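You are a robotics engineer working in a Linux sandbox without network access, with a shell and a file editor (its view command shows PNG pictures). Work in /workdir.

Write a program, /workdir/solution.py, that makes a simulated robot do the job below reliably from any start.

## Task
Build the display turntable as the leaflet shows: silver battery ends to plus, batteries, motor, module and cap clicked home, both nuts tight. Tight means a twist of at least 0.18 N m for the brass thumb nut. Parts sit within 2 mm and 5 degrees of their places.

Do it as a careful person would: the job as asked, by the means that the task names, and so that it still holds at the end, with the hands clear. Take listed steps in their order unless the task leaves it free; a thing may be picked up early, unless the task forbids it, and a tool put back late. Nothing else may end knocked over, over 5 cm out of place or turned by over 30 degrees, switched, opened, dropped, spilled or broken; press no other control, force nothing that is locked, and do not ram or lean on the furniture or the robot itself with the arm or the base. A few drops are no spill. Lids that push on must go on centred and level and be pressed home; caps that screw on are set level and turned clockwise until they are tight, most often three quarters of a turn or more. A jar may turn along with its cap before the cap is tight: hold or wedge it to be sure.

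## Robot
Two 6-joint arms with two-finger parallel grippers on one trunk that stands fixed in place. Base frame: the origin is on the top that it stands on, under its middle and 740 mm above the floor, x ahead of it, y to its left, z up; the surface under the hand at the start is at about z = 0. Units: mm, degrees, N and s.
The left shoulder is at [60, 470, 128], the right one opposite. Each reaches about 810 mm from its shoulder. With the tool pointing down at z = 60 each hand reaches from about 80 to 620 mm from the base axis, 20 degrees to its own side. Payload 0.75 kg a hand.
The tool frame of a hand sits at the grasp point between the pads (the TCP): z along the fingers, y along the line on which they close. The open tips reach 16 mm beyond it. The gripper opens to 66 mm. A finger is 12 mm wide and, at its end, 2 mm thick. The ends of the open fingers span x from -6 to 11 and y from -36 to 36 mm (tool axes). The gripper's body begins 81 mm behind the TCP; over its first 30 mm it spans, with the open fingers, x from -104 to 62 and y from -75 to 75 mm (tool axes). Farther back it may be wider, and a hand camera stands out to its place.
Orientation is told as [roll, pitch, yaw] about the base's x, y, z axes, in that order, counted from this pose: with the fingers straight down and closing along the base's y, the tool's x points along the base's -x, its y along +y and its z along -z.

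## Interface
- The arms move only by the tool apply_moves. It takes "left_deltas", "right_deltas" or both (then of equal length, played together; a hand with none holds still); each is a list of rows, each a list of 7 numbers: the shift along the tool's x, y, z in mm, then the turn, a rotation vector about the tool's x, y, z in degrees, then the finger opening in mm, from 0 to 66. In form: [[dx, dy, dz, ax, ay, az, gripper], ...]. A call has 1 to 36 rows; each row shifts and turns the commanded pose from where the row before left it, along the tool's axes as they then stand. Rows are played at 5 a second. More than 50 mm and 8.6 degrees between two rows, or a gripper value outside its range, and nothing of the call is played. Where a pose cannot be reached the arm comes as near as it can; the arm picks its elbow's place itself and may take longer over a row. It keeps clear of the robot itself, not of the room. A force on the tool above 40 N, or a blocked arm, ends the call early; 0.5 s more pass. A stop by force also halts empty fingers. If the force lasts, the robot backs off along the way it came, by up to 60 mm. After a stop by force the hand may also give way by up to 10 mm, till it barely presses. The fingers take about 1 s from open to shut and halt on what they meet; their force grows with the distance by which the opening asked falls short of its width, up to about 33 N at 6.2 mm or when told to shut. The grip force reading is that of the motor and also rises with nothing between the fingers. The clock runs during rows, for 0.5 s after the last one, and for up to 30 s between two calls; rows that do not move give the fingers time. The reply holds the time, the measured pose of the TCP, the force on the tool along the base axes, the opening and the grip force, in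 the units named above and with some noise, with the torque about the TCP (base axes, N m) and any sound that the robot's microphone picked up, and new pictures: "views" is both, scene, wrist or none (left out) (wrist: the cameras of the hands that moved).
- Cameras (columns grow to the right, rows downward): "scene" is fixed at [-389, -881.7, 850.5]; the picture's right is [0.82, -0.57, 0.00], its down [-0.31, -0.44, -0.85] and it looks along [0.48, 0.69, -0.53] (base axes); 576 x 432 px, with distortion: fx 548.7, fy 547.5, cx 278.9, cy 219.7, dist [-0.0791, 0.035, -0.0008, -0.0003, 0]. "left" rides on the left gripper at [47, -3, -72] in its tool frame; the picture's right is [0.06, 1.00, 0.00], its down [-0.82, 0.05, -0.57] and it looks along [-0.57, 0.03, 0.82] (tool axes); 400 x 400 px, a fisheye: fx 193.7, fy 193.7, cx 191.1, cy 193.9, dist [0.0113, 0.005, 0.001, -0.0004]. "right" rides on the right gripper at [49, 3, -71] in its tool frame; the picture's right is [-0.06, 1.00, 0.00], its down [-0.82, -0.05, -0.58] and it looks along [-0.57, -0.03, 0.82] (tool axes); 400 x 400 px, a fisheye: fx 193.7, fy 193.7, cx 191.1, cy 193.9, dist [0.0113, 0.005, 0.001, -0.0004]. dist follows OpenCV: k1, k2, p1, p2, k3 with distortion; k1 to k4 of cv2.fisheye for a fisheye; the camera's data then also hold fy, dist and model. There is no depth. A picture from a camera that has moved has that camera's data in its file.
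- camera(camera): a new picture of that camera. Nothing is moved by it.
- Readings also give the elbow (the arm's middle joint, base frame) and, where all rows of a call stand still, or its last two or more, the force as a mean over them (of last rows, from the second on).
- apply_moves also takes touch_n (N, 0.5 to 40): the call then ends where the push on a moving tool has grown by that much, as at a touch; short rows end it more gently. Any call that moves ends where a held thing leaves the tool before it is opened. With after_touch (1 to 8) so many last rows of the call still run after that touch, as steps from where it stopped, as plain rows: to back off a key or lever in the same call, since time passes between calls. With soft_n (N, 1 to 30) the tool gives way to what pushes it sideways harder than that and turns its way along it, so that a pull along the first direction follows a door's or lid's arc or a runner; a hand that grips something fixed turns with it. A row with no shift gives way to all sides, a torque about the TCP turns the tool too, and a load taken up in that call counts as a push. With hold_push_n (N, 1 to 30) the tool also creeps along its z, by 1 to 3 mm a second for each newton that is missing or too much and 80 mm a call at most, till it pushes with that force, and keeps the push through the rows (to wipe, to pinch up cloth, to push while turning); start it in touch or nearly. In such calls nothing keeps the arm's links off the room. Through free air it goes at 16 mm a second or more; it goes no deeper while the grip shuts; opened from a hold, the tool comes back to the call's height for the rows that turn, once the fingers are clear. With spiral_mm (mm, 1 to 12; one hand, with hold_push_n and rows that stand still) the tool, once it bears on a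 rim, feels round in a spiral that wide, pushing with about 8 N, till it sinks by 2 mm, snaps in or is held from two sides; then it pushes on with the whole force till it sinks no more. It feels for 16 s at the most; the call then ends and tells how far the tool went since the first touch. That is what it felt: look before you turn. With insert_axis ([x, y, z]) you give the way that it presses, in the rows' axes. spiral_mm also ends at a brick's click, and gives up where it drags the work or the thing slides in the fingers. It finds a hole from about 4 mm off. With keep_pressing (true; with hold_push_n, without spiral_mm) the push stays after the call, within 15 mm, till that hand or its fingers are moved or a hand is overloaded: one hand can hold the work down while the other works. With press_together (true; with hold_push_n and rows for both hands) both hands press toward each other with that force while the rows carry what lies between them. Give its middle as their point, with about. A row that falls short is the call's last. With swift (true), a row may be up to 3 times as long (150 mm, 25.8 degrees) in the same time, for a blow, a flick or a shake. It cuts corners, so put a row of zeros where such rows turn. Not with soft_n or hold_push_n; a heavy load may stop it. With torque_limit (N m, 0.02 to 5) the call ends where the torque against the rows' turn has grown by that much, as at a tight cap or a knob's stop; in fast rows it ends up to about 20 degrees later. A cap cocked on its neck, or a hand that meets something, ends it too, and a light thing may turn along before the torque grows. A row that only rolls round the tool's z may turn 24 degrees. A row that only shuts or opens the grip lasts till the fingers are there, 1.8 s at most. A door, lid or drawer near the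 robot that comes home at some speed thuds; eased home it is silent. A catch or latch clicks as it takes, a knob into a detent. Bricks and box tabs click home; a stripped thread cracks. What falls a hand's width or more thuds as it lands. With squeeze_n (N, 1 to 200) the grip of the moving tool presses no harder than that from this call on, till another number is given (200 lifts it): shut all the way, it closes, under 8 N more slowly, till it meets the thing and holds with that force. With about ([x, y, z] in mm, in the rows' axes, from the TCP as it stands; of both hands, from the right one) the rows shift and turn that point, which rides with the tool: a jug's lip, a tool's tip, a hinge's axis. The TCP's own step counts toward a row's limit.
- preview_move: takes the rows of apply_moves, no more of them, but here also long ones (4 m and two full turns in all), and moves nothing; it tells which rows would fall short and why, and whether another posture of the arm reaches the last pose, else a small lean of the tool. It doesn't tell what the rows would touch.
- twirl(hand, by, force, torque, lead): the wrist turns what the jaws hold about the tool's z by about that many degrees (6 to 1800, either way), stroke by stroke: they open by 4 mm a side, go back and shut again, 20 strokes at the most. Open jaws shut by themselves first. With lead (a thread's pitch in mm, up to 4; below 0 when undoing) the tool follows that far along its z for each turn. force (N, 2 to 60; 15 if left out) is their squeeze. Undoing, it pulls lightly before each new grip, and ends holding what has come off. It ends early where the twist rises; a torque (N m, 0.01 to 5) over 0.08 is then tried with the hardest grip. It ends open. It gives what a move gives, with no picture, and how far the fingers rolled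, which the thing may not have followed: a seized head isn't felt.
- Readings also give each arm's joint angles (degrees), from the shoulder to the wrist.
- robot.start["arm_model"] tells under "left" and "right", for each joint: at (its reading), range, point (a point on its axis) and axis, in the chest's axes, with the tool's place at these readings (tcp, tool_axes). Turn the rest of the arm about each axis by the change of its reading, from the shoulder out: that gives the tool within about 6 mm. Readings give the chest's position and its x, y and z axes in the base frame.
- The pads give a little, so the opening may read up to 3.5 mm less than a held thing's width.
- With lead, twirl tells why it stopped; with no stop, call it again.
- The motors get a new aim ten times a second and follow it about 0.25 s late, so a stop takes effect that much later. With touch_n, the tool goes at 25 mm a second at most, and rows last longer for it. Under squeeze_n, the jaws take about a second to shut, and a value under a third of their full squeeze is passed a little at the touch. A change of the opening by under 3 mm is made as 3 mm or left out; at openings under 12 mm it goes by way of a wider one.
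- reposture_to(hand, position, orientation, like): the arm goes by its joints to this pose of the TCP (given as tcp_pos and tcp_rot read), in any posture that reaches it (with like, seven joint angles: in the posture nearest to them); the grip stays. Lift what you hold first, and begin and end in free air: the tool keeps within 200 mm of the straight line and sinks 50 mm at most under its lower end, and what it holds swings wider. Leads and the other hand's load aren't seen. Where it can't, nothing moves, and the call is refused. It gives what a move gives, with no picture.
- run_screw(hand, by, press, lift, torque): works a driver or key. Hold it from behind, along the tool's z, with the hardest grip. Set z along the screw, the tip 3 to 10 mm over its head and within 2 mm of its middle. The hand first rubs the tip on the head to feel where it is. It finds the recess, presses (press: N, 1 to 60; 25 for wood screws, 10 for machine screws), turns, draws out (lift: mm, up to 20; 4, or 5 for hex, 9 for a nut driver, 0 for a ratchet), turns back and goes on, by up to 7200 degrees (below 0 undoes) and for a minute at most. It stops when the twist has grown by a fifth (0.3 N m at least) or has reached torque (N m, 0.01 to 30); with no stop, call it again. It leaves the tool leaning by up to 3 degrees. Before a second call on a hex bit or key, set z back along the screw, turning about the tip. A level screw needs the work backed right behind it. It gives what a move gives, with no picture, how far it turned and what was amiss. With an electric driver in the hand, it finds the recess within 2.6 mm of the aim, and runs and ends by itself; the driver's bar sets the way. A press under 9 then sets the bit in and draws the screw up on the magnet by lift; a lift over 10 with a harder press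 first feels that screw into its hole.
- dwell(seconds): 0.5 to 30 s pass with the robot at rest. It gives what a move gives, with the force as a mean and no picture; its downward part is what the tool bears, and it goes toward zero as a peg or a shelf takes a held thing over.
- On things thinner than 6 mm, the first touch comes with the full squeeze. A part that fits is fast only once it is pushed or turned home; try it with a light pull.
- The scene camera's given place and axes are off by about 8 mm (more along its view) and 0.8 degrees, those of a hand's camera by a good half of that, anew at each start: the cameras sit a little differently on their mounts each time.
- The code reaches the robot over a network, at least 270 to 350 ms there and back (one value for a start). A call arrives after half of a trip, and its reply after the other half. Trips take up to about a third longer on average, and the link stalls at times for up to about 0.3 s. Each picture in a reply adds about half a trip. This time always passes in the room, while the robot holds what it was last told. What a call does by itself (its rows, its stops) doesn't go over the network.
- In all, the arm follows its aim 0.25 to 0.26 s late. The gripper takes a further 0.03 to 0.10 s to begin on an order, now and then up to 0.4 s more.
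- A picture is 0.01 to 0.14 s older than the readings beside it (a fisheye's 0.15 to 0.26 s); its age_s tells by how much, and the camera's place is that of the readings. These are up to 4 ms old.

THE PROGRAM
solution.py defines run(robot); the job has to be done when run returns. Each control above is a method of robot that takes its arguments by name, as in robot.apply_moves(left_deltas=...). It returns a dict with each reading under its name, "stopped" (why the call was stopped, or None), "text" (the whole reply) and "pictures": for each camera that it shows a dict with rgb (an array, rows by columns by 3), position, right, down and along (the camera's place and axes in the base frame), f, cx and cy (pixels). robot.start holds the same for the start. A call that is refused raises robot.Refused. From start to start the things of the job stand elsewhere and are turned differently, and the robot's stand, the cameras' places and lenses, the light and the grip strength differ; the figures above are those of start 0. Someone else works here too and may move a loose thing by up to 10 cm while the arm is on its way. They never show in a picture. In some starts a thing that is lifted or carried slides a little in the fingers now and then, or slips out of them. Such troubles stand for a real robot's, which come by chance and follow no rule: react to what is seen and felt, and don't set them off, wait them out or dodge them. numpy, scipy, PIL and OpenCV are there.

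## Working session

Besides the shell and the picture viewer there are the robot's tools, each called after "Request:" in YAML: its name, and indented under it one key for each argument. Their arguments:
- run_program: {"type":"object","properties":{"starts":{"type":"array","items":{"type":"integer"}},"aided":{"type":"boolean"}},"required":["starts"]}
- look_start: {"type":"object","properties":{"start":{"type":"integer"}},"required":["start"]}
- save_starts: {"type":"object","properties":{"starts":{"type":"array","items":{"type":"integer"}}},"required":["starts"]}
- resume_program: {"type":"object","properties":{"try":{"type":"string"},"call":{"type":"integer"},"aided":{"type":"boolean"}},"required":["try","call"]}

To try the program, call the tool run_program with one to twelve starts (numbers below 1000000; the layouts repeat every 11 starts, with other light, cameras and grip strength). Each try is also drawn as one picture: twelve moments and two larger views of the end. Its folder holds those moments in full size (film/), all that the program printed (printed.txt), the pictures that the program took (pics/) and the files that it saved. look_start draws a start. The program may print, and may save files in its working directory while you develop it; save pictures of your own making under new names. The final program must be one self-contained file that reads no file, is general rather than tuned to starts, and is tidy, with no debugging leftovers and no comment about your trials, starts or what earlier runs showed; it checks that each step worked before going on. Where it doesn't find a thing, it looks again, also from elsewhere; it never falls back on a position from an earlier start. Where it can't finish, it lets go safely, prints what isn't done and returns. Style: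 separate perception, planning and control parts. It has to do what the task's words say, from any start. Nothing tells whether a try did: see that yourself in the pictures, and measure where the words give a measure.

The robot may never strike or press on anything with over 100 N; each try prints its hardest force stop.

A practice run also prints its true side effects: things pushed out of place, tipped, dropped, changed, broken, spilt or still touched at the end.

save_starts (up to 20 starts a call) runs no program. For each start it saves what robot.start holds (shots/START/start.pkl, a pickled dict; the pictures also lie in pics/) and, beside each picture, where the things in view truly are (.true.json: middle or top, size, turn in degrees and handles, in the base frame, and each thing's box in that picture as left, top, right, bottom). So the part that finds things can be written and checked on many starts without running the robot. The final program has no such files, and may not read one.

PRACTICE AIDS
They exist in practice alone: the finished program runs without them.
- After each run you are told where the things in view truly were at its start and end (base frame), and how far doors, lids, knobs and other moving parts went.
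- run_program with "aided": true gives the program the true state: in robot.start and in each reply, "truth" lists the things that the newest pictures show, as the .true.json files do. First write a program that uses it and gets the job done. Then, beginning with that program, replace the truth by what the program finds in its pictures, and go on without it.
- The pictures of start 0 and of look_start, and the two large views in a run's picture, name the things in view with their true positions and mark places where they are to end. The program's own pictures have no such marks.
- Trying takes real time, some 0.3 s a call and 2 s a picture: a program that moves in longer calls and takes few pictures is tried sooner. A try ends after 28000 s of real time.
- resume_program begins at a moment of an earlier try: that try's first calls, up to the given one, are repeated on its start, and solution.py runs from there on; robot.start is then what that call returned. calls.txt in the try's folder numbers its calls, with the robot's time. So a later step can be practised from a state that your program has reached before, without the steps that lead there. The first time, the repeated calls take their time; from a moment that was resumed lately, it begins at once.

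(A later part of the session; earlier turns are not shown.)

View /tmp/balls2.png

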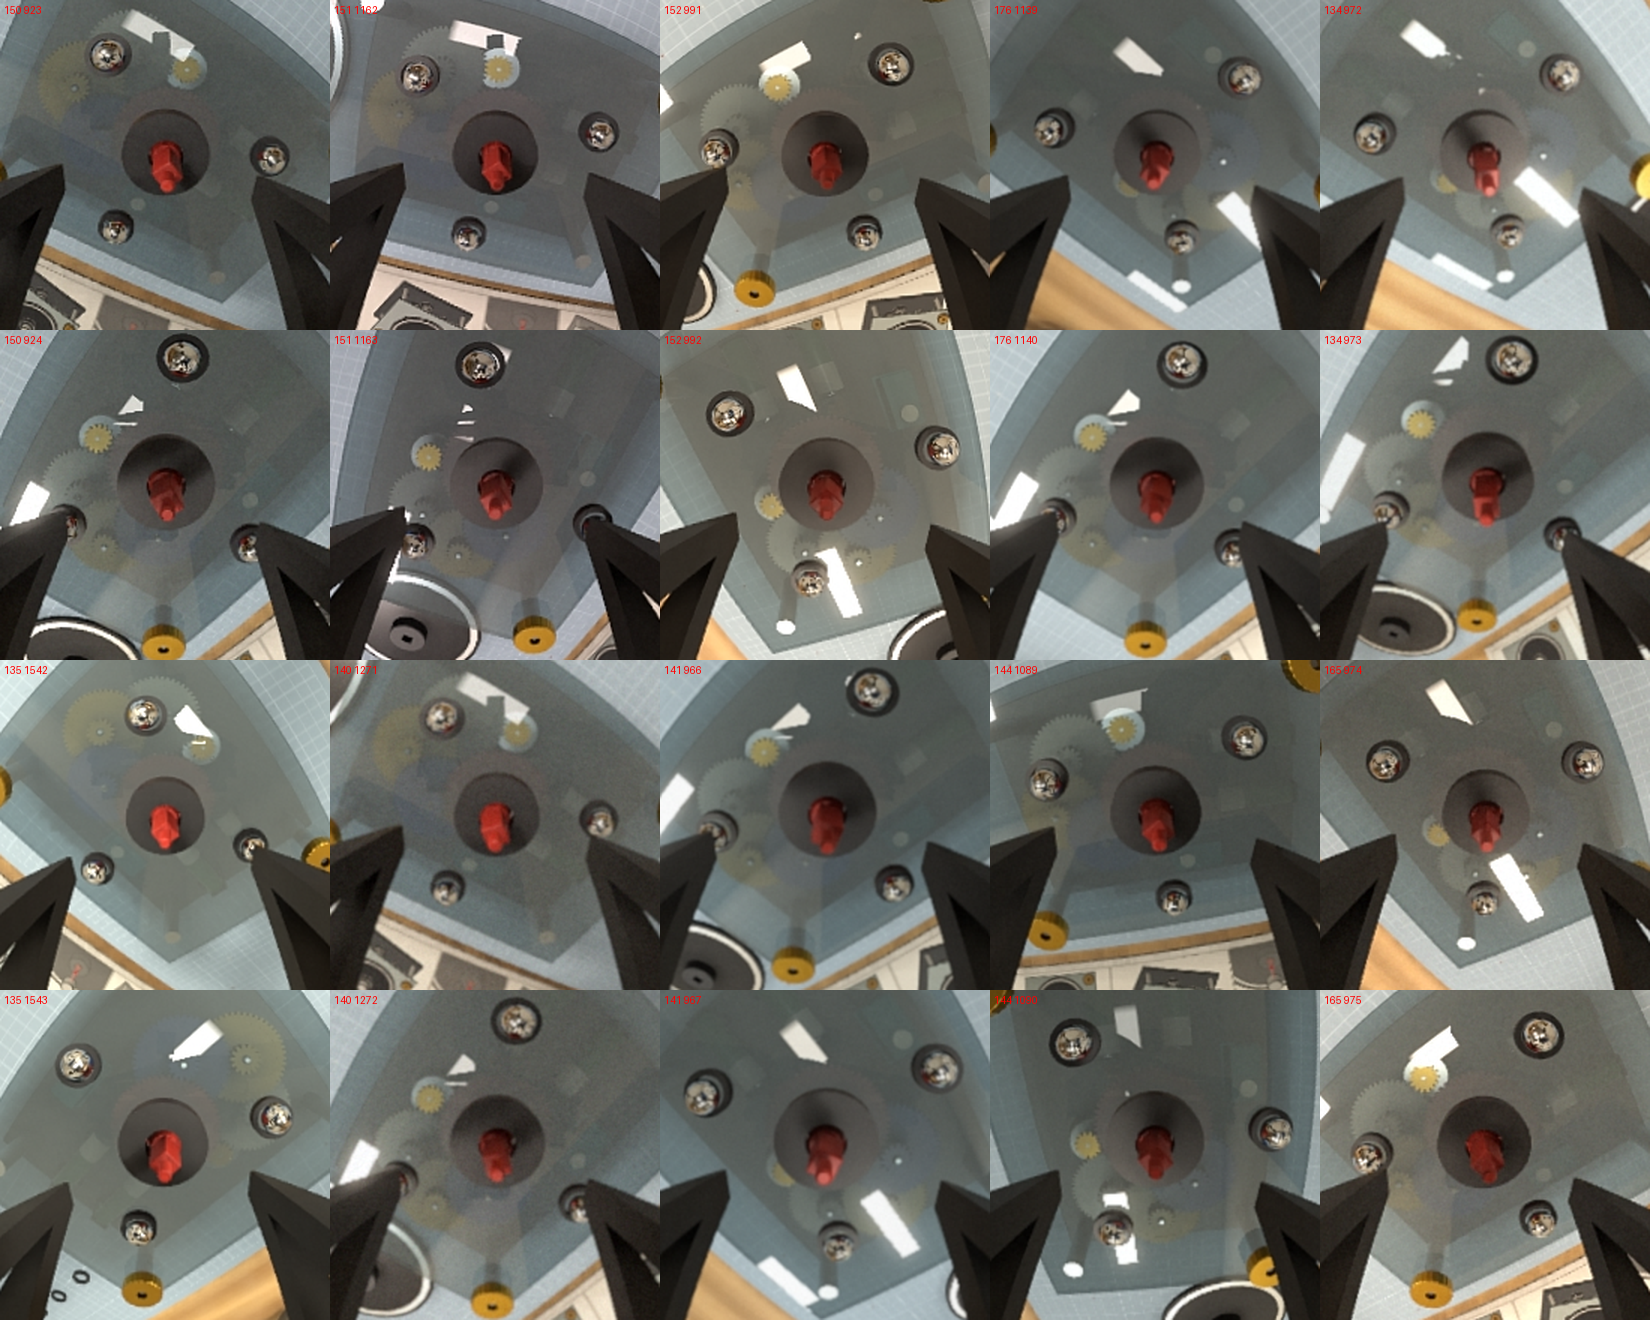

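```bash
cd /workdir; cmp solution.py runs/050_start176/solution.py && cmp solution.py runs/049_start134/solution.py && echo "identical to both runs"; python3 dev/lint.py; grep -n -E "open\(|imread|imwrite|pickle|truth|np\.load|np\.save|TODO|debug" solution.py; echo "built: $(grep -l 'turntable is built' runs/0{49,50}_*/printed.txt | wc -l)"; echo "slips: $(grep -l 'left the tool' runs/0{49,50}_*/printed.txt | wc -l)"; echo "moved: $(grep -lE 'has moved|not where it was seen' runs/0{49,50}_*/printed.txt | wc -l)"; cat runs/0{49,50}_*/printed.txt | grep -v "nut is tight\|is built" | cut -c1-110 | sort | uniq -c; cat runs/0{49,50}_*/printed.txt | grep -o "read [0-9.]*" | sort | sed -n '1p;$p'
```

```text
identical to both runs
[] []
built: 24
slips: 4
moved: 10
      1 Trying again: the ball has moved.
      3 Trying again: the ball is not where it was seen.
      1 Trying again: the battery has moved.
      4 Trying again: the battery is not where it was seen.
      1 Trying again: the left arm stopped: stopped in row 3 (left hand): the held thing left the tool; the commanded 
      1 Trying again: the left arm stopped: stopped in row 5 (left hand): the held thing left the tool; the commanded 
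      1 Trying again: the module is not home in its seat.
      1 Trying again: the right arm stopped: stopped in row 6 (right hand): the held thing left the tool; the commande
      1 Trying again: the right arm stopped: stopped in row 7 (right hand): the held thing left the tool; the commande
      1 Trying again: the top plate has moved.
      1 Trying again: the top plate is not where it was seen.
      2 Trying again: the white gear has moved.
      2 Trying again: the white gear is not where it was seen.
      1 Trying again: the yellow gear has moved.
      1 Trying again: the yellow gear is not where it was seen.
read 0.35
read 0.55
```

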